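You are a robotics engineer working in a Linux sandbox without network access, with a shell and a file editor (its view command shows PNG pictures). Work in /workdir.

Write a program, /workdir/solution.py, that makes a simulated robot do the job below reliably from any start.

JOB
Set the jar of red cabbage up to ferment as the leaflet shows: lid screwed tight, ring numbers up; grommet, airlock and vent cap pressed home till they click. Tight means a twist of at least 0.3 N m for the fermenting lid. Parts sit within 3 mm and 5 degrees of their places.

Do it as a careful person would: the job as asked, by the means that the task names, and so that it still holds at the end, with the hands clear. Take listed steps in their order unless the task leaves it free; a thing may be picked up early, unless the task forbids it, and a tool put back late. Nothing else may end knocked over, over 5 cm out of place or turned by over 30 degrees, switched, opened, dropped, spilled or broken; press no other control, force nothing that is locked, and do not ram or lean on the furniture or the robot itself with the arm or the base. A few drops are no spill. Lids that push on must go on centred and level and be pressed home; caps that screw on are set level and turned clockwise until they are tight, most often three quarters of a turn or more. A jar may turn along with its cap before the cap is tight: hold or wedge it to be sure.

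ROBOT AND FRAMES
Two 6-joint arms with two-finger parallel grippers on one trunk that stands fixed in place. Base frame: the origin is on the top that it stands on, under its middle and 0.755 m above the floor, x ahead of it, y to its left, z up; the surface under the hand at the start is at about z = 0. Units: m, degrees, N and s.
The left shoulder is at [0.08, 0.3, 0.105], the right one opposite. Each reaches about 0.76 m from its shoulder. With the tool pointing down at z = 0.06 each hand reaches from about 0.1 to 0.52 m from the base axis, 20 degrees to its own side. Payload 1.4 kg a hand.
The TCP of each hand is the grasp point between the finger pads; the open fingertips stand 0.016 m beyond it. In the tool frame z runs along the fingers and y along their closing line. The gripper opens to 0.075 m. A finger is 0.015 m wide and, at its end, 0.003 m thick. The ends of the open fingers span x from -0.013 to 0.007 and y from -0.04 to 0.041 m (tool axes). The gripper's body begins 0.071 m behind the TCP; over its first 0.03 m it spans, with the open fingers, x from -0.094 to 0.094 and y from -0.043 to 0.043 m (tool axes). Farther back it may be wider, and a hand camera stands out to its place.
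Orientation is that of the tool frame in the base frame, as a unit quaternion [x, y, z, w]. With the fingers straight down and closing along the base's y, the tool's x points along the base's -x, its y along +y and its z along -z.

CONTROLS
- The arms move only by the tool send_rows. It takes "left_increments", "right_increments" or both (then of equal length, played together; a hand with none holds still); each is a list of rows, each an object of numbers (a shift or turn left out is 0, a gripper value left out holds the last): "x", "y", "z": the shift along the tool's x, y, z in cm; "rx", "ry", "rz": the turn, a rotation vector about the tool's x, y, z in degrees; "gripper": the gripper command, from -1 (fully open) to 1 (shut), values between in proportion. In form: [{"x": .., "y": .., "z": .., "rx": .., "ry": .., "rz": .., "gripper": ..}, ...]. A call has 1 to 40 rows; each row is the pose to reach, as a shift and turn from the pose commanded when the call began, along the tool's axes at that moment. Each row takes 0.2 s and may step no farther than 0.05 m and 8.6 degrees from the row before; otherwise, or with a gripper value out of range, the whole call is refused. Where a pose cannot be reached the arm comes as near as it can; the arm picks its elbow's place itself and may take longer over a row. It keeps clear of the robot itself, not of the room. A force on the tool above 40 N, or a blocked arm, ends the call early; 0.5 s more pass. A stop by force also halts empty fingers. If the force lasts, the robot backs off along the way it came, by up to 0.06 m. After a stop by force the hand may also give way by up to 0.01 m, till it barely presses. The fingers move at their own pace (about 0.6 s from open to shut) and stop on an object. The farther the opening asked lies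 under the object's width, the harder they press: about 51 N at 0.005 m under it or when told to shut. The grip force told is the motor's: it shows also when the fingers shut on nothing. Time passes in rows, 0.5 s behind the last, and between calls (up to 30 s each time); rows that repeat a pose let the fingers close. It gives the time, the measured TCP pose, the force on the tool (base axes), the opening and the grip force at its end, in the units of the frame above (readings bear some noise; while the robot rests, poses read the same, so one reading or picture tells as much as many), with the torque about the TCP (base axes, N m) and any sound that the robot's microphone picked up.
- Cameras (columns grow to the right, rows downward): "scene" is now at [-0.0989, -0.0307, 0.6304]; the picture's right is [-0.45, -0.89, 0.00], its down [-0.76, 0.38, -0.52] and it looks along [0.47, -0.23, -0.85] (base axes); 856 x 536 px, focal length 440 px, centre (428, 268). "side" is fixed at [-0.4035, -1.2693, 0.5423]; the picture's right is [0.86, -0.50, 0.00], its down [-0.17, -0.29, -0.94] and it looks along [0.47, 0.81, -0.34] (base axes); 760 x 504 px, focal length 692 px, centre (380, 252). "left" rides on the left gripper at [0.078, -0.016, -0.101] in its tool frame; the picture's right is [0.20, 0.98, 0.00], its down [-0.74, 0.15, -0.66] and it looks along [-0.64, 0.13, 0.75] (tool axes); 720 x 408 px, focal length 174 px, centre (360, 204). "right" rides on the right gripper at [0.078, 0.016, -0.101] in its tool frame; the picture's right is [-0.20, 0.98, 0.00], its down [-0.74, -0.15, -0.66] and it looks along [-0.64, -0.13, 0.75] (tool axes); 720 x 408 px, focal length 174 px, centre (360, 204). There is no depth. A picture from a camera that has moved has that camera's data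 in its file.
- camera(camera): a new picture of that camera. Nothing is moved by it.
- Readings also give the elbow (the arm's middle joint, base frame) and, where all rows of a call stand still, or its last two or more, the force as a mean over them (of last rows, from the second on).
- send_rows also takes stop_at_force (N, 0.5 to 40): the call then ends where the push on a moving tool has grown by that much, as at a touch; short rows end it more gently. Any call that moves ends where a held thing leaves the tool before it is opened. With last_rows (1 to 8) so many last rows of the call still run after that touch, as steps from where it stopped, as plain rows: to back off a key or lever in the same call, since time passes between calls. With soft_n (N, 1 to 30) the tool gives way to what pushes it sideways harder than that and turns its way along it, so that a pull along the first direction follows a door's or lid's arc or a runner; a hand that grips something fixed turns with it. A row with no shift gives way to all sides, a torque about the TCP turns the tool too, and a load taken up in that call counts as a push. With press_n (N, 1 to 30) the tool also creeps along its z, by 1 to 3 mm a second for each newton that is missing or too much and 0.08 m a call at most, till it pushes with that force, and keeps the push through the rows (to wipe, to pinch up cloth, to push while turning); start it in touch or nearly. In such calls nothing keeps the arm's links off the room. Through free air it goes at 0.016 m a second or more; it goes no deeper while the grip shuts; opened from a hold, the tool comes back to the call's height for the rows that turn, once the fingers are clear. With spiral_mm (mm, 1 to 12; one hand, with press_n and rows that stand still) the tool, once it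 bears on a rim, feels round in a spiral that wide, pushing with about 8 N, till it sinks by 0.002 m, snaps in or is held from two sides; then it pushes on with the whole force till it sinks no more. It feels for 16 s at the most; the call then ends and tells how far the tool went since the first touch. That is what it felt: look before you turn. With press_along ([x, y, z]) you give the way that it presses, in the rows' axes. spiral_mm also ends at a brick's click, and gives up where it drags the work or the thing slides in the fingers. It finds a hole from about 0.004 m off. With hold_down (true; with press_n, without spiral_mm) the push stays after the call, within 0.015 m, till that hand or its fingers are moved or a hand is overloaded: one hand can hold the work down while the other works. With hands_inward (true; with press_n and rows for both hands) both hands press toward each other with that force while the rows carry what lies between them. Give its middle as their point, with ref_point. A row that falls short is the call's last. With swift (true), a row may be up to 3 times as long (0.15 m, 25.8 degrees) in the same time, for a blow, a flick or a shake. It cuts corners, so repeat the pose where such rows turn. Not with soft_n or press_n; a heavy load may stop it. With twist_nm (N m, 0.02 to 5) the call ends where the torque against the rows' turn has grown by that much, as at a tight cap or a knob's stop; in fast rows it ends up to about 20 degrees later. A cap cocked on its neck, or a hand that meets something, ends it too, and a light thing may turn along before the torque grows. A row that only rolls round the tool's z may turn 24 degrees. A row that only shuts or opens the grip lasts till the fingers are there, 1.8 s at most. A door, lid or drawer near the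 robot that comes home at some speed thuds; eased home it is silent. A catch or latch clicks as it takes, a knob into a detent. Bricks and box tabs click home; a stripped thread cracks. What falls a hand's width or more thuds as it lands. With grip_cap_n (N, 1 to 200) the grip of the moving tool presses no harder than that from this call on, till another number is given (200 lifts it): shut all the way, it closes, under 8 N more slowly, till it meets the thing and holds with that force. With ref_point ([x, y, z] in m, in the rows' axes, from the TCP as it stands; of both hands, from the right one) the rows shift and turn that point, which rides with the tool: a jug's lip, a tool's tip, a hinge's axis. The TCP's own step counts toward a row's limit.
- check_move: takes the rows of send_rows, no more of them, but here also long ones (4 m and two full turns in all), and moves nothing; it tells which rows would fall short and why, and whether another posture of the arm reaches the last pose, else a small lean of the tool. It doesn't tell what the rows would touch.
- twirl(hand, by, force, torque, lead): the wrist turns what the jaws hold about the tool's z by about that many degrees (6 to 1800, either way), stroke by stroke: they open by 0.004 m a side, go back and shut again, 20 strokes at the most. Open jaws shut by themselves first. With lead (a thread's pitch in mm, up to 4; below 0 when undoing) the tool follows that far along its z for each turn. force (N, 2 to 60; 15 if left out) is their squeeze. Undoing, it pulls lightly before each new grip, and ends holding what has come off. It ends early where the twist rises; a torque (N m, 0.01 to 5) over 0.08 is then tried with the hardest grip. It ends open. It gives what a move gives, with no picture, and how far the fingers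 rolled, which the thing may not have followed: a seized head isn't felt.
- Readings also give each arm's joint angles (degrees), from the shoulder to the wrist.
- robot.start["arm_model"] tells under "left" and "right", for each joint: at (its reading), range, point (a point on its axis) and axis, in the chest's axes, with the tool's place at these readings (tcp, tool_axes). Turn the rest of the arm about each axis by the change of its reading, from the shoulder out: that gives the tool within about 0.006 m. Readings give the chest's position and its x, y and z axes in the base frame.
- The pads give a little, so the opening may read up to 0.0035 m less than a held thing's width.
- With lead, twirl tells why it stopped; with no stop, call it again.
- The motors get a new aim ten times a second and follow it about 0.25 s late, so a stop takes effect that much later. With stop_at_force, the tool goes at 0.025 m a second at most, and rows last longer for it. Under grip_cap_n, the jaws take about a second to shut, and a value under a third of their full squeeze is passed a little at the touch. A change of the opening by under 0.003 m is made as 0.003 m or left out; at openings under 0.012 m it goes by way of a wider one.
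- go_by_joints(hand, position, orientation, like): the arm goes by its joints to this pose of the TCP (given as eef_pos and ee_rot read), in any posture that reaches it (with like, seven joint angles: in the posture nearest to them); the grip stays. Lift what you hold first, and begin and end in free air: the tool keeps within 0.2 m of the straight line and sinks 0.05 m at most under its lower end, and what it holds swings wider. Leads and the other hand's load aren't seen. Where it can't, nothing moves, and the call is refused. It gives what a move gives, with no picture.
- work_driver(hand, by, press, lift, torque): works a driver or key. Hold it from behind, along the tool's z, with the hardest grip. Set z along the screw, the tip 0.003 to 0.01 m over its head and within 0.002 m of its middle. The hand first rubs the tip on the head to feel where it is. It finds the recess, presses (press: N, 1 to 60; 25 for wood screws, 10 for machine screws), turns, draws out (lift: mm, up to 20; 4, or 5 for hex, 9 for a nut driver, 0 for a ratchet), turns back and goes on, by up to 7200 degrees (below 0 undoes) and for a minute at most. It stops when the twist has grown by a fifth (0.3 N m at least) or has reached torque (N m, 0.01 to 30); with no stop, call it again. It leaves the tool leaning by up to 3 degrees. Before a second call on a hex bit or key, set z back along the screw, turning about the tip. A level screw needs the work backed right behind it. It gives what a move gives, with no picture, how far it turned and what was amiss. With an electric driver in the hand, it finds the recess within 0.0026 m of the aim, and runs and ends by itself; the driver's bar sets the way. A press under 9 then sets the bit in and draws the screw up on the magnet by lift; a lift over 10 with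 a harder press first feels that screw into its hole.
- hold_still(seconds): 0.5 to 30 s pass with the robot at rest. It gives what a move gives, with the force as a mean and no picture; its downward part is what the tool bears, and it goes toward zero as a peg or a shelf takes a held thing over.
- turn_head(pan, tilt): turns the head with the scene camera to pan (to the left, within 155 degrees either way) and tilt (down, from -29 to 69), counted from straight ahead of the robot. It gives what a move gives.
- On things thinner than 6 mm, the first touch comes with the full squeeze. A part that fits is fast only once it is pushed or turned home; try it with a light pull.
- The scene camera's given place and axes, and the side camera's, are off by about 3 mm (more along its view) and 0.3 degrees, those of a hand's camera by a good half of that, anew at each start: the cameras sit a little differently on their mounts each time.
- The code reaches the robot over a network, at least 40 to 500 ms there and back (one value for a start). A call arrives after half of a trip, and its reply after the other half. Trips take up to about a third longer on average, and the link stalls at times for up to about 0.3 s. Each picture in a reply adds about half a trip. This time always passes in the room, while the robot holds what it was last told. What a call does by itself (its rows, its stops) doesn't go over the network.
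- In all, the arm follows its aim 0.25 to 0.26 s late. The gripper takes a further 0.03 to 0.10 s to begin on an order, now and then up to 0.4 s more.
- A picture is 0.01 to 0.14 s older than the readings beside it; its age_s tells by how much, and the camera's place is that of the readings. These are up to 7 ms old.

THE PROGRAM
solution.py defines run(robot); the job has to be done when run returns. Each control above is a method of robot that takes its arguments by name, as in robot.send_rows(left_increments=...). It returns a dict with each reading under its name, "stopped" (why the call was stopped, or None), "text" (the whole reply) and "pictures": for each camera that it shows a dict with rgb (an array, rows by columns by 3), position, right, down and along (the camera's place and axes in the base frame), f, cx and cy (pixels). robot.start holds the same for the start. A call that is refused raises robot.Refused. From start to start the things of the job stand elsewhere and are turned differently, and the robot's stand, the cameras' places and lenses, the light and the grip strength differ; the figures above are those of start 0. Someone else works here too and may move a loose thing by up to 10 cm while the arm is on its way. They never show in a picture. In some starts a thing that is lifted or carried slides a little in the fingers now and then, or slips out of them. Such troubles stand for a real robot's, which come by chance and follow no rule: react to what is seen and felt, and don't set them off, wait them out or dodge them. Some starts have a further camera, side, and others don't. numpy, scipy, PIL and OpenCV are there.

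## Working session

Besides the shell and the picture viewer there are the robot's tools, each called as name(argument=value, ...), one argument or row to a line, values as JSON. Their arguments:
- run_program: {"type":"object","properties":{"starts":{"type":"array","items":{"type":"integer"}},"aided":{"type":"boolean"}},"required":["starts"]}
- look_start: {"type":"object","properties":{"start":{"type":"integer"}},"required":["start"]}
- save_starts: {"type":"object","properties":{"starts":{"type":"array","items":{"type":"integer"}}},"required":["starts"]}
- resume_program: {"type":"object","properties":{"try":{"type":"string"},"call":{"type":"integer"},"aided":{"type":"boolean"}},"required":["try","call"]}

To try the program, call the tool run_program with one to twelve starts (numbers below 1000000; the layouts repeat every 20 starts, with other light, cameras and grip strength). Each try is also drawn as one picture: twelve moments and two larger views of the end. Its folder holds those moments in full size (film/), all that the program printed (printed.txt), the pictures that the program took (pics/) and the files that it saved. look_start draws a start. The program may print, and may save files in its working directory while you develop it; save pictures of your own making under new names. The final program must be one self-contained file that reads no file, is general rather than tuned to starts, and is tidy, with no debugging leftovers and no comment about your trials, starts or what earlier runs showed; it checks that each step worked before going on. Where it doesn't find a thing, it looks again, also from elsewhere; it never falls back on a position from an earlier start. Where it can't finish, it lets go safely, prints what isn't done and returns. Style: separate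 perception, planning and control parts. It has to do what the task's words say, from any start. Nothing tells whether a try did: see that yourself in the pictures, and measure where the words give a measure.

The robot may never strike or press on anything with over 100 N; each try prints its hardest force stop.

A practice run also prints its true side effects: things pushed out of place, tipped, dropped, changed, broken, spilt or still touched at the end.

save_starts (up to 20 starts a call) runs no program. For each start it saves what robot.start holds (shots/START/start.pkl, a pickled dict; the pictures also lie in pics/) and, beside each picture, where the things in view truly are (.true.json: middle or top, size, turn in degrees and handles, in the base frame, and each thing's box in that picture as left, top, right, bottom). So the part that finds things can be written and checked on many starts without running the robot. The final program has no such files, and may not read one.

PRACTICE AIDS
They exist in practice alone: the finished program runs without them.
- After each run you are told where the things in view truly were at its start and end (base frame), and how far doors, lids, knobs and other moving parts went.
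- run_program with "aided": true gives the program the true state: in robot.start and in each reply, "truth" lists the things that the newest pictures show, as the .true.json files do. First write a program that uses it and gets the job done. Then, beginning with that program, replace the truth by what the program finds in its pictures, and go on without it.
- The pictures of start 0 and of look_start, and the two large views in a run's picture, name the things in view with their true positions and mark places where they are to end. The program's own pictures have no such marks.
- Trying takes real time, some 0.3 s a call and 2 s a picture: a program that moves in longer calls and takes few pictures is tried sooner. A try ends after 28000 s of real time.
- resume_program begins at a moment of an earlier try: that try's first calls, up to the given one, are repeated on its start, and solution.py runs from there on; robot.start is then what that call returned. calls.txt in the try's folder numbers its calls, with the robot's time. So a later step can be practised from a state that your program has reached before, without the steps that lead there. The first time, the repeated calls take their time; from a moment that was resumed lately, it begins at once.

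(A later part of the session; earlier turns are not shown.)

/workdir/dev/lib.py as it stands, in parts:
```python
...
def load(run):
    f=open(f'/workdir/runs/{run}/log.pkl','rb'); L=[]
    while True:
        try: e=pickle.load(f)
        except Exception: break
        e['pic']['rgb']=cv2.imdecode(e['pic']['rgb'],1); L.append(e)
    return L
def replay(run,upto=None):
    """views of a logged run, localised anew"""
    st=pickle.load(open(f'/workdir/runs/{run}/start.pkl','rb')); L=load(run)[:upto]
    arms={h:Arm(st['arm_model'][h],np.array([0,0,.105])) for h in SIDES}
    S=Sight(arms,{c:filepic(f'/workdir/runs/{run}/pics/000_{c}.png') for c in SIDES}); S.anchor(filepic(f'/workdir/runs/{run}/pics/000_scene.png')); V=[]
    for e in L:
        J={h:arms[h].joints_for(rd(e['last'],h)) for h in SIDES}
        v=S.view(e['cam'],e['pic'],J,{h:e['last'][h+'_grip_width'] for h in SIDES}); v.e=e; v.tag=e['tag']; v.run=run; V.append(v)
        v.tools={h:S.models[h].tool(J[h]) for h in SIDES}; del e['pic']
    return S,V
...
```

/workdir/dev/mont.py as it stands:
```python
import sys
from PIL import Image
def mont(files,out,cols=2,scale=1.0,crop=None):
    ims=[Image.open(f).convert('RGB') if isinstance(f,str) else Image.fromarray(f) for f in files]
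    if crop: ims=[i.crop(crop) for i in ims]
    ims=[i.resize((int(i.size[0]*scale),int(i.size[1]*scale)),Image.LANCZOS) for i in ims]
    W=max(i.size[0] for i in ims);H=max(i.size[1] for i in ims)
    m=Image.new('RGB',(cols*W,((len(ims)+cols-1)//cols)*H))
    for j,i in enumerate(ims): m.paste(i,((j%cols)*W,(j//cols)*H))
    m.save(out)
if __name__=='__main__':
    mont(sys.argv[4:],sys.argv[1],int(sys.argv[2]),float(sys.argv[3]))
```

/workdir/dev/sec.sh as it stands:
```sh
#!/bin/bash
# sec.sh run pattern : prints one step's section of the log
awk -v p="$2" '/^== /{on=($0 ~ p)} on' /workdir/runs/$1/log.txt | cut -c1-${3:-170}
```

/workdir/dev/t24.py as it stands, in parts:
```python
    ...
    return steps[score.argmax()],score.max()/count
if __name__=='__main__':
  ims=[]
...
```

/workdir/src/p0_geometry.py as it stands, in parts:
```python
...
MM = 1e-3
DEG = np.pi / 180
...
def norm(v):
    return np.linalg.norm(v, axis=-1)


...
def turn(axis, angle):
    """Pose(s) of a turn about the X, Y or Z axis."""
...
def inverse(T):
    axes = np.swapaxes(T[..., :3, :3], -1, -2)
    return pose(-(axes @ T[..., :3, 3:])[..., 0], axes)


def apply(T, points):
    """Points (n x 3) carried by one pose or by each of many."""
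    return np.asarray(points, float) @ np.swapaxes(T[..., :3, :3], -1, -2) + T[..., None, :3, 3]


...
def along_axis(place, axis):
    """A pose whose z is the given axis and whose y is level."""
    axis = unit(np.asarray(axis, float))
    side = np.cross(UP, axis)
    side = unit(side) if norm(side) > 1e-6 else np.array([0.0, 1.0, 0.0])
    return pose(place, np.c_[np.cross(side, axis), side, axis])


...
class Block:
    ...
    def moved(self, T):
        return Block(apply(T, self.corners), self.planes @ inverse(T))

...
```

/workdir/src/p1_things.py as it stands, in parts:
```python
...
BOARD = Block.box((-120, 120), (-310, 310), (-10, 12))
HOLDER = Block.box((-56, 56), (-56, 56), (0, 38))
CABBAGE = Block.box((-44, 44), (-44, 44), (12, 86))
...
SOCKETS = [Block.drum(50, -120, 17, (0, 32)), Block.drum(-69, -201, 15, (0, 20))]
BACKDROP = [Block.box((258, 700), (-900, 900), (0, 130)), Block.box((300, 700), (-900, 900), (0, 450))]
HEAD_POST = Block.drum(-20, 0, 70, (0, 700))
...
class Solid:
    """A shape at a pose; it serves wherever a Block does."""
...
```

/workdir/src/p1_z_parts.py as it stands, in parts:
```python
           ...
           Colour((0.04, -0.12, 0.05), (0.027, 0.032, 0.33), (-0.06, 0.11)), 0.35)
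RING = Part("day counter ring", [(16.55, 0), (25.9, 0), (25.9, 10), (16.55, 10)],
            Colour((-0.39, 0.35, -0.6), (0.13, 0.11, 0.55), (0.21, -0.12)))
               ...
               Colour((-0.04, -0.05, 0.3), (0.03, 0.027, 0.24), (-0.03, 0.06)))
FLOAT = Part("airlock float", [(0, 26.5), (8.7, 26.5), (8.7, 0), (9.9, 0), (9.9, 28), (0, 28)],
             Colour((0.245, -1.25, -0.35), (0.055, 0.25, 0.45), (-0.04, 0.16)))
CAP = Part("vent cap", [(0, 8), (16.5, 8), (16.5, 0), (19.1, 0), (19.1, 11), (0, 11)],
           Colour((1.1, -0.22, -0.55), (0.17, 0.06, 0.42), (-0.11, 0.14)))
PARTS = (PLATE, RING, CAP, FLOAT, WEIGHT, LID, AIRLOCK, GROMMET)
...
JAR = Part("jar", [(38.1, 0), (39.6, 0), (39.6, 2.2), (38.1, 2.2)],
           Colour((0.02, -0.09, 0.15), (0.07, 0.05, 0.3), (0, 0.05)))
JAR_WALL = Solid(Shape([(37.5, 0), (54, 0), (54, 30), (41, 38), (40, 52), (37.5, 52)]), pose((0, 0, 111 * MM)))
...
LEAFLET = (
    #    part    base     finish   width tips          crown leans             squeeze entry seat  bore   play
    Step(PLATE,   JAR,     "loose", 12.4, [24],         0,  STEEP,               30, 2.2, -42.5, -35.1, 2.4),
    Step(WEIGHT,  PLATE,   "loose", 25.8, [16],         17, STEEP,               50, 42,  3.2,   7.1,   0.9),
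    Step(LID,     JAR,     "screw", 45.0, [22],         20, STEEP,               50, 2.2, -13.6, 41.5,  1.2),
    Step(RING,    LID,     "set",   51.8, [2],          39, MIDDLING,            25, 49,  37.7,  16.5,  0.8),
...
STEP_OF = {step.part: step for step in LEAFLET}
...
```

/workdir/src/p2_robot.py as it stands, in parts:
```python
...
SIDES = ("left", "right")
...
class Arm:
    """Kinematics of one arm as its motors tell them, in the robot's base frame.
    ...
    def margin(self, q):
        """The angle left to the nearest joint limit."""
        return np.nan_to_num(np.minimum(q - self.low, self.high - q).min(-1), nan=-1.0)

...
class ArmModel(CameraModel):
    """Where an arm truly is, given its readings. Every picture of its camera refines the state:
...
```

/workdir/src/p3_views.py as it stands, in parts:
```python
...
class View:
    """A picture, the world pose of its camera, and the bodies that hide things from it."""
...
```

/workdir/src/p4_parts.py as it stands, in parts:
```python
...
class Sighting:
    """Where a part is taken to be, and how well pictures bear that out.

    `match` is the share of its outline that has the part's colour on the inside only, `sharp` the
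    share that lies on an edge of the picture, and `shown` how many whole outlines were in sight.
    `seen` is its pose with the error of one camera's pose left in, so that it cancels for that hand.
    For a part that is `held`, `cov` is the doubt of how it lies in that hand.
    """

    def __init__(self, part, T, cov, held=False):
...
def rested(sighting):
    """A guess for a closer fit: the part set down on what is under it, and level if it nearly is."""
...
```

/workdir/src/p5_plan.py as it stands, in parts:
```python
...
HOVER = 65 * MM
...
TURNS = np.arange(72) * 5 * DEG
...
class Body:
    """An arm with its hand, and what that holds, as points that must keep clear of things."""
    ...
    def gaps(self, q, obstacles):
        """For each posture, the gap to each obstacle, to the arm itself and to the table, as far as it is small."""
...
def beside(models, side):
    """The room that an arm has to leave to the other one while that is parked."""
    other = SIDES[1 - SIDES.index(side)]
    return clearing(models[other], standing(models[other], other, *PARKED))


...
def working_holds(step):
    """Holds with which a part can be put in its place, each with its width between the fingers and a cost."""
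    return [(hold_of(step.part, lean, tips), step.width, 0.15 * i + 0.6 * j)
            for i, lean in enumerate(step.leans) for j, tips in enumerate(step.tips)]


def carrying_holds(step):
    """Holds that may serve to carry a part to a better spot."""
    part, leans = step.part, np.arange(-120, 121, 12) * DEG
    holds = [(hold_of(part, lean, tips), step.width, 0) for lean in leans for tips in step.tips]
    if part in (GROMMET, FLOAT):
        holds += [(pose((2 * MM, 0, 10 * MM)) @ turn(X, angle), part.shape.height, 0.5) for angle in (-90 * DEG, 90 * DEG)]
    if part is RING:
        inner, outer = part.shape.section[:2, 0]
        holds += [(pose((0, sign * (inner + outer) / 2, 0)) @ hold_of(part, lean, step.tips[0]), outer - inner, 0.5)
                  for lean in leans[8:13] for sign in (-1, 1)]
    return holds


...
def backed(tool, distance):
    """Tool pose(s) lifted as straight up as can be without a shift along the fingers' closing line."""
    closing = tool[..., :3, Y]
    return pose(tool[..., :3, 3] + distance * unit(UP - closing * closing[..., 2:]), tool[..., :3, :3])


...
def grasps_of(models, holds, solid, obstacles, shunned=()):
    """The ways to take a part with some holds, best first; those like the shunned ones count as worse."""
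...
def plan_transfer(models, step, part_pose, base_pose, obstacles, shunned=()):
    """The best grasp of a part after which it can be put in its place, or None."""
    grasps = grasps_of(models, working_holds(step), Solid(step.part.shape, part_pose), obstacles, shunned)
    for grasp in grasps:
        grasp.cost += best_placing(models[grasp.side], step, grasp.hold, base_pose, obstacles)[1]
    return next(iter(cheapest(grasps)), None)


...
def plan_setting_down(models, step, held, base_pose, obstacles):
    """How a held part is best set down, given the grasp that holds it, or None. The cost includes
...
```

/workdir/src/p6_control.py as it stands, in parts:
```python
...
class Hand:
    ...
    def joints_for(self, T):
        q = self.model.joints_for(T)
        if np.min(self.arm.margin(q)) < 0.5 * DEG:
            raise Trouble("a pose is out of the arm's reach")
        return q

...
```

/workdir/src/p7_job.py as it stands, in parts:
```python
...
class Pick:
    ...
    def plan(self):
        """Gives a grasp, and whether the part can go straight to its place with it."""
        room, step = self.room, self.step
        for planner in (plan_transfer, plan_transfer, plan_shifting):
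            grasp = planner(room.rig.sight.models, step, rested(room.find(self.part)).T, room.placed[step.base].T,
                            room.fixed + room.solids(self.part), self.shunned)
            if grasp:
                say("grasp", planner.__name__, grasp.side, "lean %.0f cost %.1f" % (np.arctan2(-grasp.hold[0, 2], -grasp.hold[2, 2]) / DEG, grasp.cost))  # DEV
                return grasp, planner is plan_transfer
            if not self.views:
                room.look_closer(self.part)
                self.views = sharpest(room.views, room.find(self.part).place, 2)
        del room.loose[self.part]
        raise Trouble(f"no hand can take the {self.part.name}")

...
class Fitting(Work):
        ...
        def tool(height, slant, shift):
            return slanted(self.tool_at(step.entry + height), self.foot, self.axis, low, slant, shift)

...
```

```bash
cd /workdir && cat > dev/t30.py <<'E'
from lib import *
def say(*a): pass
def state(run,name):
    P={p.name:p for p in(*PARTS,JAR)}
    for f in sorted(glob.glob(f'/workdir/runs/{run}/state_*.pkl'),key=lambda f:float(f.split('state_')[1].split('_')[0])):
        d=pickle.load(open(f,'rb'))
        if len(d['placed'])-1==[s.part.name for s in LEAFLET].index(name): break
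    arms={h:Arm(d['start']['arm_model'][h],np.array([0,0,.105])) for h in SIDES}
    models={h:ArmModel(arms[h],d['base'],View(h,d['pictures'][h]).told) for h in SIDES}
    for h in SIDES: models[h].__dict__.update(d['models'][h])
    loose,placed=({P[n]:x[0] for n,x in d[k].items()} for k in('loose','placed'))
    return models,d['base'],loose,placed,STEP_OF[P[name]]
def obstacles_of(base,loose,placed,but):
    return [BOARD,HOLDER,CABBAGE,JAR_WALL,*SOCKETS,*BACKDROP,HEAD_POST.moved(base)]+[Solid(p.shape,x) for p,x in (*loose.items(),*placed.items()) if p not in(JAR,but)]
def lean(g): return np.arctan2(-g.hold[0,2],-g.hold[2,2])/DEG
if __name__=='__main__':
  for run,name in (('026_start64','airlock'),('026_start74','day counter ring'),('026_start76','airlock float'),('026_start70','vent cap'),('026_start75','vent cap')):
    models,base,loose,placed,step=state(run,name); T=loose[step.part]; obs=obstacles_of(base,loose,placed,step.part)
    print(run,name,T[:3,3]/MM,T[:3,2],'feet',[apply(base,[models[h].arm.foot])[0]/MM for h in SIDES])
    t0=time.time(); g=plan_transfer(models,step,rested(Sighting(step.part,T,0)).T,placed[step.base],obs); print('  transfer',g and (g.side,lean(g),g.cost),time.time()-t0)
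    gs=grasps_of(models,working_holds(step),Solid(step.part.shape,T),obs); print('  working',[(g.side[0],round(lean(g)),round(g.cost,1)) for g in gs])
    t0=time.time(); gs=grasps_of(models,carrying_holds(step),Solid(step.part.shape,T),obs); print('  carrying',[(g.side[0],round(lean(g)),round(g.width*1e3),round(g.cost,1)) for g in gs],time.time()-t0)
    for g in gs[:4]:
        t0=time.time(); w=plan_setting_down(models,step,g,placed[step.base],obs); print('     down',w and ((w.tool@w.hold)[:3,3]/MM,w.cost),time.time()-t0)
E
python3 dev/t30.py; dev/sec.sh 026_start74 ring | head -30; dev/sec.sh 026_start76 float | head -30; dev/sec.sh 026_start70 cap | head -40
```

```text
026_start64 airlock [114.231 -23.76   29.094] [-0.776 -0.63   0.019] feet [array([-237.808,  269.966,  105.   ]), array([-237.569, -330.034,  105.   ])]
  transfer ('right', np.float64(-65.0), np.float64(7.054526343209256)) 2.2346551418304443
  working [('r', -75, np.float64(4.1)), ('r', -75, np.float64(4.7)), ('r', -65, np.float64(5.2)), ('r', -65, np.float64(6.2)), ('r', -55, np.float64(6.5))]
  carrying [('r', -72, 30, np.float64(2.6)), ('r', -60, 30, np.float64(3.0)), ('r', -72, 30, np.float64(3.6)), ('r', -48, 30, np.float64(5.2)), ('r', -60, 30, np.float64(6.2))] 2.4970223903656006
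     down (array([-60., 140.,  27.]), np.float64(4.7331078335890675)) 10.191724300384521
     down (array([-60., 140.,  27.]), np.float64(4.083892007937895)) 15.91059160232544
     down (array([-60., 140.,  27.]), np.float64(4.589879045853032)) 10.901787042617798
     down (array([-40., 200.,  27.]), np.float64(3.783474071001207)) 14.119238376617432
026_start74 day counter ring [103.262 -17.903  17.397] [ 0.012 -0.003  1.   ] feet [array([-242.446,  173.006,  105.   ]), array([-243.675, -426.993,  105.   ])]
  transfer None 0.6481399536132812
  working []
  carrying [('l', 12, 9, np.float64(3.6)), ('l', 24, 9, np.float64(3.6)), ('r', -36, 52, np.float64(3.7)), ('l', -36, 52, np.float64(3.7)), ('l', -24, 52, np.float64(4.0)), ('l', 12, 9, np.float64(4.4)), ('l', -12, 52, np.float64(4.5)), ('r', -24, 52, np.float64(4.6)), ('l', -12, 9, np.float64(5.2)), ('l', 0, 9, np.float64(5.3)), ('r', 24, 9, np.float64(5.3)), ('l', 24, 9, np.float64(5.4)), ('l', 0, 9, np.float64(5.6)), ('l', 0, 52, np.float64(6.5)), ('l', -12, 9, np.float64(6.8)), ('r', 36, 52, np.float64(7.2))] 1.823732852935791
     down (array([ 40., 200.,  17.]), np.float64(5.344754459262914)) 2.207817316055298
     down (array([ 40., 200.,  17.]), np.float64(5.187535910000554)) 1.9937405586242676
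     down None 0.014722108840942383
     down (array([  0., 150.,  17.]), np.float64(5.588012164848786)) 1.9480509757995605
026_start76 airlock float [-138.068 -246.855   10.001] [-0.802 -0.596 -0.041] feet [array([-239.481,  275.58 ,  105.   ]), array([-240.279, -324.42 ,  105.   ])]
  transfer None 0.39595460891723633
  working []
  carrying [] 0.49886155128479004
026_start70 vent cap [ -40.234 -257.477   14.932] [-0.04  -0.029  0.999] feet [array([-240.972,  266.178,  105.   ]), array([-239.373, -333.819,  105.   ])]
  transfer ('left', np.float64(35.99999999999999), np.float64(2.9521599251096604)) 0.40412402153015137
  working []
  carrying [] 0.579920768737793
026_start75 vent cap [ -34.704 -333.021    6.348] [-0.034  0.048  0.998] feet [array([-243.205,  369.942,  105.   ]), array([-239.356, -230.045,  105.   ])]
  transfer ('right', np.float64(29.999999999999986), np.float64(4.2036767411564995)) 0.260922908782959
  working [('r', 24, np.float64(2.9)), ('r', 30, np.float64(2.9)), ('r', 18, np.float64(3.1)), ('r', 36, np.float64(3.6)), ('r', 44, np.float64(6.7))]
  carrying [('r', -12, 38, np.float64(2.3)), ('r', 0, 38, np.float64(2.4)), ('r', 12, 38, np.float64(2.5)), ('r', -24, 38, np.float64(2.6)), ('r', 24, 38, np.float64(2.7)), ('r', -36, 38, np.float64(3.1)), ('r', 36, 38, np.float64(3.3))] 0.40455055236816406
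     down (array([  20. , -200. ,   17.5]), np.float64(5.763430220105195)) 3.4289987087249756
     down (array([  20. , -200. ,   17.5]), np.float64(5.313378422628018)) 2.0374162197113037
     down (array([  20. , -200. ,   17.5]), np.float64(5.114159293329925)) 2.985684394836426
     down (array([  20. , -200. ,   17.5]), np.float64(5.810660366914121)) 3.6321301460266113
== day counter ring t=283 resume at 178 cpu 22
spot day counter ring ring q0.76 (m0.69 s0.80 sh2.0) at [102.7 -18.3  16.5] tilt 0.9 | true [103. -18.  17.] tilt 0
grasp plan_shifting right lean 48 cost 3.7
  look c190 pics [64, 62, 61] ring q0.76 (m0.70 s0.81 sh3.0) at [102.8 -17.9  16.9] tilt 0.6 | true [103. -18.  17.] tilt 0
  look c192 pics [65, 61, 64] ring q0.74 (m0.67 s0.79 sh3.0) at [102.4 -17.7  16.8] tilt 0.2 | true [103. -18.  17.] tilt 0
  at grasp [ 0.87  0.81  2.68 -0.42 -0.02  0.16]
  look c194 pics [66, 64, 65] ring q0.74 (m0.64 s0.81 sh3.0) at [101.8 -16.9  16.8] tilt 0.1 | true [103. -18.  17.] tilt 0
  at grasp [ 1.93  0.32  1.46 -0.43 -0.26  0.23]
  closed 50.8 force 22.4
TROUBLE there is no spot for the day counter ring true [103. -18.  75.] tilt 0
TROUBLE there is no spot for the day counter ring true [103. -18.  75.] tilt 0
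TROUBLE there is no spot for the day counter ring true [103. -18.  75.] tilt 0
TROUBLE there is no spot for the day counter ring true [104. -18.  75.] tilt 0
TROUBLE there is no spot for the day counter ring true [104. -18.  75.] tilt 0
TROUBLE there is no spot for the day counter ring true [104. -18.  75.] tilt 0
TROUBLE there is no spot for the day counter ring true [104. -18.  75.] tilt 0
== airlock float t=585 resume at 342 cpu 40
spot airlock float float q0.86 (m0.81 s0.89 sh3.0) at [-138.3 -246.9    9.6] tilt 89.8 | true [-139. -248.   10.] tilt 90
TROUBLE no hand can take the airlock float true [-139. -248.   10.] tilt 90
spot airlock float float q0.89 (m0.80 s0.95 sh2.0) at [-137.3 -247.3    9.9] tilt 86.7 | true [-139. -248.   10.] tilt 90
spot airlock float float q0.78 (m0.74 s0.81 sh3.0) at [-138.2 -247.9    8.7] tilt 90.9 | true [-139. -248.   10.] tilt 90
TROUBLE no hand can take the airlock float true [-139. -248.   10.] tilt 90
spot airlock float float q0.92 (m0.85 s0.97 sh2.0) at [-137.3 -247.5    9.8] tilt 91.4 | true [-139. -248.   10.] tilt 90
spot airlock float float q0.72 (m0.74 s0.70 sh3.0) at [-138.3 -248.2    8.6] tilt 90.9 | true [-139. -248.   10.] tilt 90
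TROUBLE no hand can take the airlock float true [-139. -248.   10.] tilt 90
spot airlock float float q0.94 (m0.89 s0.97 sh2.0) at [-137.7 -247.8    9.8] tilt 90.6 | true [-139. -248.   10.] tilt 90
spot airlock float float q0.84 (m0.81 s0.86 sh2.5) at [-138.2 -247.7    9.5] tilt 90.2 | true [-139. -248.   10.] tilt 90
TROUBLE no hand can take the airlock float true [-139. -248.   10.] tilt 90
spot airlock float float q0.91 (m0.84 s0.95 sh2.0) at [-137.6 -247.6   10. ] tilt 91.7 | true [-139. -248.   10.] tilt 90
spot airlock float float q0.84 (m0.80 s0.86 sh2.5) at [-138.3 -247.     9.8] tilt 90.7 | true [-139. -248.   10.] tilt 90
TROUBLE no hand can take the airlock float true [-139. -248.   10.] tilt 90
spot airlock float float q0.91 (m0.84 s0.95 sh2.0) at [-137.2 -247.6    9.9] tilt 92.1 | true [-139. -248.   10.] tilt 90
spot airlock float float q0.84 (m0.83 s0.85 sh2.5) at [-137.9 -247.6    9.5] tilt 89.6 | true [-139. -248.   10.] tilt 90
TROUBLE no hand can take the airlock float true [-139. -248.   10.] tilt 90
spot airlock float float q0.92 (m0.87 s0.94 sh2.0) at [-137.5 -247.8    9.2] tilt 90.8 | true [-139. -248.   10.] tilt 90
spot airlock float float q0.80 (m0.80 s0.81 sh3.0) at [-137.9 -247.    10.1] tilt 89.4 | true [-139. -248.   10.] tilt 90
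TROUBLE no hand can take the airlock float true [-139. -248.   10.] tilt 90
== vent cap t=688 resume at 388 cpu 83
grasp plan_transfer left lean 36 cost 3.0
  look c394 pics [128, 101] cap q0.80 (m0.76 s0.82 sh2.0) at [ -39.2 -260.3   11.9] tilt 2.3 | true [ -42. -257.   18.] tilt 0
TROUBLE no hand can take the vent cap true [ -42. -257.   18.] tilt 0
spot vent cap cap q0.92 (m0.85 s0.96 sh2.7) at [ -42.1 -256.8   16.7] tilt 3.0 | true [ -42. -257.   18.] tilt 0
grasp plan_transfer left lean 36 cost 2.9
  look c414 pics [138, 137, 130] cap q0.72 (m0.65 s0.77 sh2.6) at [ -42.9 -255.8   17.3] tilt 0.2 | true [ -42. -257.   18.] tilt 0
  look c416 pics [139] cap q0.72 (m0.50 s0.87 sh1.0) at [ -38.1 -262.2   13.6] tilt 0.6 | true [ -42. -257.   18.] tilt 0
spot vent cap cap q0.70 (m0.51 s0.82 sh1.3) at [ -38.  -262.3   13.5] tilt 0.7 | true [ -42. -257.   18.] tilt 0
grasp plan_transfer left lean 36 cost 3.0
  look c420 pics [141, 139, 140] cap q0.32 (m0.33 s0.31 sh2.3) at [ -39.  -261.3   17.6] tilt 0.6 | true [ -42. -257.   18.] tilt 0
spot vent cap cap q0.82 (m0.78 s0.84 sh2.0) at [ -39.4 -259.9   12.7] tilt 3.0 | true [ -42. -257.   18.] tilt 0
grasp plan_transfer left lean 36 cost 2.9
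  look c423 pics [143, 141, 142] cap q0.83 (m0.78 s0.86 sh3.0) at [ -39.  -260.7   11.9] tilt 3.2 | true [ -42. -257.   18.] tilt 0
TROUBLE no hand can take the vent cap true [ -42. -257.   18.] tilt 0
spot vent cap cap q0.91 (m0.85 s0.95 sh2.6) at [ -41.8 -256.5   16.2] tilt 2.1 | true [ -42. -257.   18.] tilt 0
grasp plan_transfer left lean 36 cost 2.9
  look c443 pics [153] cap q0.79 (m0.72 s0.83 sh1.0) at [ -38.7 -262.1   11. ] tilt 3.7 | true [ -42. -257.   18.] tilt 0
spot vent cap cap q0.82 (m0.71 s0.89 sh2.0) at [ -39.4 -260.1   12.2] tilt 3.5 | true [ -42. -257.   18.] tilt 0
spot vent cap cap q0.65 (m0.66 s0.65 sh2.0) at [ -42.5 -256.8   16.7] tilt 1.2 | true [ -42. -257.   18.] tilt 0
grasp plan_transfer left lean 36 cost 2.9
  look c454 pics [158, 156, 155] cap q0.68 (m0.70 s0.66 sh3.0) at [ -41.3 -257.    17. ] tilt 0.9 | true [ -42. -257.   18.] tilt 0
  look c456 pics [159] cap q0.74 (m0.65 s0.80 sh1.0) at [ -37.7 -263.1   12.5] tilt 2.5 | true [ -42. -257.   18.] tilt 0
spot vent cap cap q0.72 (m0.61 s0.79 sh1.5) at [ -38.6 -261.    13.1] tilt 2.3 | true [ -42. -257.   18.] tilt 0
grasp plan_transfer left lean 36 cost 2.9
  look c460 pics [161, 159, 160] cap q0.45 (m0.51 s0.42 sh2.4) at [ -39.4 -259.6   17. ] tilt 0.2 | true [ -42. -257.   18.] tilt 0
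  look c462 pics [162, 161] cap q0.60 (m0.57 s0.62 sh2.0) at [ -39.7 -259.2   16.6] tilt 0.2 | true [ -42. -257.   18.] tilt 0
  at grasp [-0.81  0.74 -2.39 -0.15  0.24  0.  ]
  look c464 pics [163, 161, 162] cap q0.62 (m0.52 s0.69 sh3.0) at [ -39.7 -258.7   16.3] tilt 0.5 | true [ -42. -257.   18.] tilt 0
  at grasp [ 0.19 -1.19  0.08 -0.38  0.29  0.48]
  closed 38.1 force 21.0
  watcher right
    merits [1.44 1.18 1.42]
  measure c472 pics [164, 165] cap q0.71 (m0.64 s0.75 sh1.6) at [ -1.    0.1 273.6] tilt 1.0 | true [ -1.   0. 274.] tilt 1 moved [-1.62 -0.51  3.1  -0.82 -0.15]
       lid s0.80 sh0.9 ring s0.82 sh1.3 grommet s0.90 sh1.0 airlock s0.66 sh1.6 cam [-0.   0.9 -0.5]
  offset [ -1.11   0.08 103.6 ] entry 77.0 tilt 1.0
    merits [1.56 1.52 1.5 ]
  measure c475 pics [166, 167] cap q0.77 (m0.66 s0.84 sh1.6) at [  2.4   3.3 251.6] tilt 8.5 | true [  2.   2. 252.] tilt 8 moved [-0.55  0.13 -0.23 -0.89  0.55]
       lid s0.89 sh1.0 ring s0.80 sh1.3 grommet s0.91 sh0.9 airlock s0.76 sh1.4 cam [ 0.   0.7 -1. ]
  offset [ 1.7   2.79 81.67] entry 77.0 tilt 8.5
```

```bash
cd /workdir && cat > dev/moved.py <<'E'
import sys,pickle,glob,numpy as np
for pat in sys.argv[1:]:
  for d in sorted(glob.glob(f'/workdir/runs/{pat}*')):
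    try: f=open(d+'/log.pkl','rb')
    except: continue
    last={}; out=[]; done=set(); n=0
    while True:
        try: e=pickle.load(f)
        except Exception: break
        done.add(e['tag']); n+=1
        if 'fermenting board' not in e['truth']: continue
        b=np.r_[e['truth']['fermenting board']['centre'][:2],0]
        for k,t in e['truth'].items():
            c=np.round((np.array(t['centre'])-b)*1e3)
            if k in last and np.linalg.norm(c-last[k][0])>3 and c[2]<50 and last[k][0][2]<50 and k!='leaflet': out.append(f"   {k} {last[k][0]} t{last[k][1]} -> {c} t{t['tilt']} during {e['tag']} pic {n} clock {e['last']['clock']:.0f}")
            if k not in last or np.linalg.norm(c-last[k][0])>3: last[k]=(c,t['tilt'])
    print(d.split('/')[-1]); print('\n'.join(out[:8])) if out else None
E
python3 dev/moved.py 02[3456] 014
```

```text
Traceback (most recent call last):
  File "/workdir/dev/moved.py", line 16, in <module>
    if k not in last or np.linalg.norm(c-last[k][0])>3: last[k]=(c,t['tilt'])
                                                                   ~^^^^^^^^
KeyError: 'tilt'
```

```bash
cd /workdir && sed -i "s/t\['tilt'\]/t.get('tilt')/g" dev/moved.py && python3 dev/moved.py 02[3456] 014
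```

```text
024_start41
   airlock [ 100. -149.   28.] t90 -> [ 102. -153.   28.] t91 during press plate pic 16 clock 67
024_start45
024_start46
   press plate [-117.  186.   33.] t0 -> [-41. 124.  33.] t0 during press plate pic 14 clock 52
024_start48
024_start51
024_start52
025_start41
   airlock [ 100. -149.   28.] t90 -> [ 102. -153.   28.] t91 during press plate pic 16 clock 68
025_start45
   day counter ring [ 94. -18.  17.] t0 -> [-36. 201.  37.] t1 during day counter ring pic 84 clock 356
   day counter ring [-36. 201.  37.] t1 -> [-38. 200.  17.] t0 during day counter ring pic 85 clock 366
025_start46
   day counter ring [ -91. -245.   17.] t0 -> [ -54. -268.   17.] t0 during day counter ring pic 69 clock 341
025_start48
025_start51
   stoneware weight [135. 137.  24.] t16 -> [135. 102.  24.] t16 during stoneware weight pic 35 clock 142
   airlock float [-102. -295.   26.] t0 -> [  20. -202.   42.] t1 during airlock float pic 146 clock 722
   airlock float [  20. -202.   42.] t1 -> [  19. -202.   26.] t0 during airlock float pic 147 clock 734
025_start52
026_start60
   airlock [ -54. -457.   16.] t90 -> [-136. -467.   16.] t90 during airlock pic 90 clock 488
026_start62
   press plate [143. -12.  28.] t13 -> [164. -61.  21.] t0 during press plate pic 13 clock 45
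   airlock [ -15. -217.   28.] t90 -> [ -18. -218.   28.] t90 during press plate pic 13 clock 45
026_start63
   airlock [ 113. -235.   28.] t90 -> [ 116. -239.   28.] t92 during press plate pic 16 clock 82
026_start64
   airlock [115. -24.  28.] t90 -> [97. -1. 28.] t90 during press plate pic 16 clock 88
026_start67
   fermenting lid [-67. 249.  37.] t0 -> [-63. 154.  37.] t0 during press plate pic 16 clock 70
026_start69
026_start70
   airlock [-97. -19.  28.] t90 -> [-61. 140.  43.] t87 during airlock pic 100 clock 560
   airlock [-61. 140.  43.] t87 -> [-53. 130.  28.] t90 during airlock pic 101 clock 577
026_start73
026_start74
   airlock [ -38. -281.   28.] t90 -> [ -37. -278.   28.] t90 during press plate pic 16 clock 64
026_start75
   day counter ring [-43. 200.  49.] t5 -> [-42. 201.  17.] t0 during day counter ring pic 70 clock 426
026_start76
026_start77
   airlock [143. -90.  20.] t96 -> [146. -89.  16.] t90 during fermenting lid pic 58 clock 253
014_start22
014_start25
   press plate [-104.   71.   33.] t0 -> [-73. 148.  33.] t0 during press plate pic 14 clock 40
014_start26
014_start27
014_start29
014_start31
014_start32
014_start36
```

```bash
cd /workdir && cat > dev/t31.py <<'E'
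from t30 import *
def why(models,step,T,obs,holds,names):
    solid=Solid(step.part.shape,T)
    for side in SIDES:
        model=models[side]; O=obs+beside(models,side)+[solid]; N=names+['other%d'%i for i in range(len(beside(models,side)))]+['part','self','table']
        rows=[]
        for hold,width,_ in holds:
            tools=solid.T@turn(Z,TURNS)@inverse(hold); tools=tools[tools[:,Z,Z]<-.3]
            for tool in tools:
                q=model.joints_for(np.stack([backed(tool,d) for d in(0,20*MM,HOVER)])); m=model.arm.margin(q).min()
                if m<-.5: continue
                g=Body(model,min(.075,width+9*MM)).gaps(q,O).min(0)
                rows.append((min(m/DEG-2.5,g.min()/MM-.5),np.arctan2(-hold[0,2],-hold[2,2])/DEG,width/MM,tool[2,2],tool[2,1],m/DEG,int(np.minimum(q-model.arm.low,model.arm.high-q).min(0).argmin()),[(N[i],round(g[i]/MM,1)) for i in np.argsort(g)[:3]]))
        rows.sort(key=lambda r:-r[0])
        print(side)
        for r in rows[:6]: print('   slack %.1f lean %.0f w%.0f zz %.2f zy %.2f margin %.1f J%d'%r[:-1],r[-1])
def names_of(loose,placed,but): return ['board','holder','cabbage','wall','sock','sock','back','back','post']+[p.name for p in(*loose,*placed) if p not in(JAR,but)]
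if __name__=='__main__':
  models,base,loose,placed,step=state('026_start76','airlock float'); T=loose[step.part]
  why(models,step,T,obstacles_of(base,loose,placed,step.part),carrying_holds(step),names_of(loose,placed,step.part))
  print(models['left'].arm.low/DEG,models['left'].arm.high/DEG)
  models,base,loose,placed,step=state('026_start64','airlock')
  F=[l for l in open('/workdir/runs/026_start64/log.txt') if l.startswith('spot airlock airlock')]; print(F[-1])
  from t24 import fits
  L=load('026_start64'); t=L[-1]['truth']['airlock']; print(t)
  a=np.array([np.cos(t['yaw']*DEG),np.sin(t['yaw']*DEG),0]); T=along_axis(np.array([97,-1,28])*MM,-a)
  why(models,step,T,obstacles_of(base,loose,placed,step.part),carrying_holds(step),names_of(loose,placed,step.part))
E
python3 dev/t31.py
```

```text
left
   slack -3.6 lean -120 w20 zz -0.88 zy 0.10 margin 2.6 J3 [('other7', np.float64(-3.1)), ('table', np.float64(-2.6)), ('board', np.float64(-1.4))]
   slack -4.2 lean -120 w20 zz -0.87 zy -0.16 margin 11.5 J5 [('table', np.float64(-3.7)), ('other6', np.float64(-0.5)), ('other7', np.float64(0.7))]
   slack -4.4 lean -120 w20 zz -0.88 zy -0.08 margin 11.6 J5 [('other7', np.float64(-3.9)), ('table', np.float64(-2.3)), ('board', np.float64(0.4))]
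   slack -5.5 lean -120 w20 zz -0.86 zy -0.25 margin 11.5 J5 [('table', np.float64(-5.0)), ('other6', np.float64(-2.7)), ('board', np.float64(0.3))]
   slack -6.5 lean 120 w20 zz -0.84 zy 0.33 margin 49.8 J3 [('table', np.float64(-6.0)), ('other7', np.float64(-2.3)), ('other6', np.float64(-2.0))]
   slack -6.7 lean -120 w20 zz -0.84 zy -0.33 margin 11.6 J5 [('table', np.float64(-6.2)), ('board', np.float64(-4.7)), ('other6', np.float64(-0.4))]
right
   slack -1.6 lean -120 w20 zz -0.89 zy 0.01 margin 6.0 J3 [('table', np.float64(-1.1)), ('board', np.float64(-0.1)), ('self', np.float64(0.7))]
   slack -2.8 lean -120 w20 zz -0.88 zy -0.08 margin 5.9 J3 [('table', np.float64(-2.3)), ('self', np.float64(-1.0)), ('board', np.float64(0.4))]
   slack -3.1 lean -120 w20 zz -0.88 zy 0.10 margin 5.9 J3 [('table', np.float64(-2.6)), ('board', np.float64(-1.4)), ('self', np.float64(-1.0))]
   slack -3.4 lean -180 w28 zz -0.99 zy -0.04 margin 13.2 J3 [('board', np.float64(-2.9)), ('self', np.float64(-0.1)), ('table', np.float64(2.4))]
   slack -3.4 lean -180 w28 zz -1.00 zy -0.04 margin 13.5 J3 [('board', np.float64(-2.9)), ('self', np.float64(-2.4)), ('table', np.float64(2.8))]
   slack -3.6 lean -180 w28 zz -0.97 zy -0.04 margin 12.8 J3 [('board', np.float64(-3.1)), ('table', np.float64(2.1)), ('self', np.float64(2.9))]
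[-172.994 -178.008   12.     -74.231  -88.001 -118.   ] [148.006  27.992 161.254 101.769  87.999 118.   ]
spot airlock airlock q0.58 (m0.79 s0.86 sh0.4) at [ 275.2 -113.    15.5] tilt 81.0 | true [97. -1. 28.] tilt 90

{'name': 'airlock', 'centre': [0.397, 0.029, 0.028], 'size': [0.032, 0.032, 0.077], 'yaw': 129.0, 'tilt': 90, 'foot_top_z': [0.008, 0.047], 'at': 468}
left
   slack 2.7 lean 108 w30 zz -0.89 zy -0.34 margin 8.1 J3 [('board', np.float64(3.2)), ('part', np.float64(4.5)), ('wall', np.float64(7.6))]
   slack 2.1 lean 120 w30 zz -0.75 zy -0.50 margin 28.3 J3 [('cabbage', np.float64(2.6)), ('board', np.float64(2.6)), ('part', np.float64(4.5))]
   slack 1.0 lean 120 w30 zz -0.71 zy -0.57 margin 25.2 J3 [('board', np.float64(1.5)), ('back', np.float64(3.9)), ('part', np.float64(4.5))]
   slack 0.8 lean 108 w30 zz -0.86 zy -0.42 margin 3.3 J3 [('board', np.float64(2.2)), ('part', np.float64(4.5)), ('table', np.float64(9.3))]
   slack 0.2 lean 108 w30 zz -0.92 zy -0.26 margin 12.0 J3 [('wall', np.float64(0.7)), ('board', np.float64(4.4)), ('part', np.float64(4.5))]
   slack -0.1 lean 108 w30 zz -0.92 zy -0.26 margin 14.6 J3 [('board', np.float64(0.4)), ('wall', np.float64(1.4)), ('part', np.float64(4.5))]
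right
   slack 2.6 lean 60 w30 zz -0.86 zy 0.09 margin 5.1 J3 [('board', np.float64(3.8)), ('part', np.float64(4.5)), ('fermenting lid', np.float64(7.5))]
   slack 1.7 lean -48 w30 zz -0.73 zy -0.17 margin 10.2 J3 [('board', np.float64(2.2)), ('part', np.float64(4.5)), ('wall', np.float64(6.9))]
   slack 1.7 lean 48 w30 zz -0.73 zy 0.17 margin 11.0 J3 [('board', np.float64(2.2)), ('back', np.float64(2.4)), ('airlock float', np.float64(4.2))]
   slack 1.7 lean -48 w30 zz -0.73 zy -0.17 margin 8.1 J3 [('board', np.float64(2.2)), ('part', np.float64(4.5)), ('airlock float', np.float64(7.7))]
   slack 1.5 lean 60 w30 zz -0.85 zy 0.17 margin 15.4 J3 [('board', np.float64(2.0)), ('day counter ring', np.float64(2.0)), ('fermenting lid', np.float64(3.1))]
   slack 1.5 lean 60 w30 zz -0.85 zy 0.17 margin 14.0 J3 [('board', np.float64(2.0)), ('fermenting lid', np.float64(3.1)), ('airlock float', np.float64(3.7))]
```

```bash
cd /workdir && dev/sec.sh 026_start64 'airlock t' | head -40; head -20 runs/026_start64/log.txt | cut -c1-170; dev/sec.sh 026_start64 grommet | head -12
```

```text
== airlock t=648 resume at 306 cpu 40
grasp plan_transfer right lean -65 cost 7.1
  look c312 pics [97] airlock q0.10 (m-0.03 s0.19 sh1.0) at [114.5 -22.1  29.5] tilt 85.4 | true [97. -1. 28.] tilt 90
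spot airlock airlock q0.61 (m0.63 s0.59 sh1.0) at [88.6 -4.6 21.7] tilt 100.6 | true [97. -1. 28.] tilt 90
spot airlock airlock q0.55 (m0.46 s0.61 sh2.5) at [274.2 244.3  16.6] tilt 86.9 | true [97. -1. 28.] tilt 90
TROUBLE no hand can take the airlock true [97. -1. 28.] tilt 90
spot airlock airlock q0.81 (m0.73 s0.86 sh2.6) at [97.6 -0.7 27.4] tilt 91.1 | true [97. -1. 28.] tilt 90
spot airlock airlock q0.43 (m0.38 s0.45 sh1.8) at [ 82.3 -11.1  25.7] tilt 98.8 | true [97. -1. 28.] tilt 90
TROUBLE no hand can take the airlock true [97. -1. 28.] tilt 90
spot airlock airlock q0.80 (m0.73 s0.85 sh2.6) at [97.7 -0.6 27.4] tilt 91.2 | true [97. -1. 28.] tilt 90
spot airlock airlock q0.66 (m0.45 s0.80 sh2.0) at [96.5 -1.1 26.7] tilt 91.4 | true [97. -1. 28.] tilt 90
TROUBLE no hand can take the airlock true [97. -1. 28.] tilt 90
spot airlock airlock q0.82 (m0.73 s0.88 sh2.6) at [97.7 -0.7 27.2] tilt 91.1 | true [97. -1. 28.] tilt 90
spot airlock airlock q0.47 (m0.39 s0.52 sh1.9) at [94.5 -1.6 26. ] tilt 90.8 | true [97. -1. 28.] tilt 90
TROUBLE no hand can take the airlock true [97. -1. 28.] tilt 90
spot airlock airlock q0.80 (m0.72 s0.86 sh2.6) at [97.8 -0.6 27.1] tilt 91.4 | true [97. -1. 28.] tilt 90
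spot airlock airlock q0.57 (m0.45 s0.65 sh2.0) at [96.6 -1.4 27.8] tilt 90.7 | true [97. -1. 28.] tilt 90
TROUBLE no hand can take the airlock true [97. -1. 28.] tilt 90
spot airlock airlock q0.79 (m0.72 s0.84 sh2.6) at [97.7 -0.4 27.1] tilt 91.4 | true [97. -1. 28.] tilt 90
spot airlock airlock q0.47 (m0.33 s0.57 sh1.6) at [ 76.3 -17.3  27.1] tilt 87.5 | true [97. -1. 28.] tilt 90
grasp plan_shifting left lean 48 cost 9.1
  look c443 pics [162, 160, 159] airlock q0.47 (m0.37 s0.53 sh2.3) at [ 76.4 -16.6  26.2] tilt 89.7 | true [97. -1. 28.] tilt 90
TROUBLE no hand can take the airlock true [97. -1. 28.] tilt 90
spot airlock airlock q0.79 (m0.72 s0.84 sh2.6) at [97.8 -0.6 26.9] tilt 91.4 | true [97. -1. 28.] tilt 90
spot airlock airlock q0.58 (m0.79 s0.86 sh0.4) at [ 275.2 -113.    15.5] tilt 81.0 | true [97. -1. 28.] tilt 90
TROUBLE no hand can take the airlock true [97. -1. 28.] tilt 90
  pic 1 left fit 0.58
spot press plate plate q0.92 (m0.94 s0.91 sh2.7) at [-49.5 101.6  32. ] tilt 0.2 | true [-51. 101.  33.] tilt 0
spot day counter ring ring q0.84 (m0.79 s0.88 sh3.5) at [   9.5 -330.5   11.4] tilt 14.9 | true [   9. -331.   12.] tilt 15
spot vent cap cap q0.82 (m0.77 s0.85 sh3.7) at [  54.5 -223.4   15.8] tilt 2.4 | true [  54. -224.   18.] tilt 0
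spot airlock float float q0.76 (m0.66 s0.82 sh3.4) at [101.5 -84.2  26.7] tilt 5.3 | true [101. -85.  26.] tilt 0
spot stoneware weight weight q0.83 (m0.75 s0.88 sh3.6) at [148.6  68.5  21.7] tilt 10.3 | true [149.  69.  22.] tilt 12
spot fermenting lid lid q0.88 (m0.90 s0.86 sh2.5) at [-43.4 231.3  35. ] tilt 0.8 | true [-44. 231.  37.] tilt 0
spot airlock airlock q0.54 (m0.45 s0.60 sh3.8) at [114.2 -23.8  29.1] tilt 88.9 | true [115. -24.  28.] tilt 90
spot grommet grommet q0.66 (m0.53 s0.75 sh1.9) at [ -94.3 -253.1   25.3] tilt 91.7 | true [ -91. -255.   21.] tilt 0
== press plate t=44 resume at 18 cpu 10
grasp plan_transfer left lean 22 cost 1.4
  look c23 pics [12, 4, 8] plate q0.91 (m0.93 s0.90 sh2.7) at [-49.6 101.6  32.9] tilt 0.5 | true [-51. 101.  33.] tilt 0
  look c25 pics [13, 12] plate q0.87 (m0.90 s0.85 sh2.0) at [-49.9 101.   32.9] tilt 0.2 | true [-51. 101.  33.] tilt 0
  at grasp [-0.27  0.68  0.52  0.03  0.43 -0.  ]
  look c27 pics [14, 12, 13] plate q0.84 (m0.87 s0.82 sh3.0) at [-50.  101.2  32.9] tilt 0.3 | true [-51. 101.  33.] tilt 0
  at grasp [-0.72  0.67  0.41  0.16  0.64 -0.02]
  closed 11.5 force 25.3
  watcher right
    merits [1.67 1.67 1.68]
  measure c33 pics [15, 16] plate q0.85 (m0.82 s0.87 sh1.6) at [  0.3  -0.4 185. ] tilt 0.3 | true [  0.   0. 184.] tilt 1 moved [ 0.45  0.35 -1.04 -0.02  0.16]
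== grommet t=480 resume at 233 cpu 31
grasp plan_transfer right lean 85 cost 5.8
  look c239 pics [76, 11, 4] grommet q0.65 (m0.66 s0.64 sh2.9) at [ -93.1 -252.5   26. ] tilt 109.3 | true [ -91. -255.   21.] tilt 0
  look c241 pics [77, 76] grommet q0.66 (m0.80 s0.56 sh2.0) at [ -92.8 -252.5   27.6] tilt 133.3 | true [ -91. -255.   21.] tilt 0
  at grasp [ 15.28   2.87 -17.25  -1.46   0.67  -0.49]
  look c243 pics [78, 76, 77] grommet q0.60 (m0.59 s0.60 sh3.0) at [ -91.3 -253.2   31.6] tilt 158.3 | true [ -91. -255.   21.] tilt 0
TROUBLE a pose is out of the arm's reach true [ -91. -255.   21.] tilt 0
spot grommet grommet q0.80 (m0.71 s0.85 sh2.2) at [ -90.6 -254.5   19.9] tilt 0.8 | true [ -91. -255.   21.] tilt 0
grasp plan_transfer left lean 32 cost 3.8
  look c255 pics [82, 80, 79] grommet q0.78 (m0.67 s0.85 sh3.0) at [ -90.4 -254.4   20.2] tilt 0.2 | true [ -91. -255.   21.] tilt 0
  look c257 pics [83, 79, 82] grommet q0.68 (m0.54 s0.78 sh3.0) at [ -89.5 -254.7   19.9] tilt 0.2 | true [ -91. -255.   21.] tilt 0
  at grasp [ 2.09  1.76  0.7  -0.15  0.45 -0.04]
```

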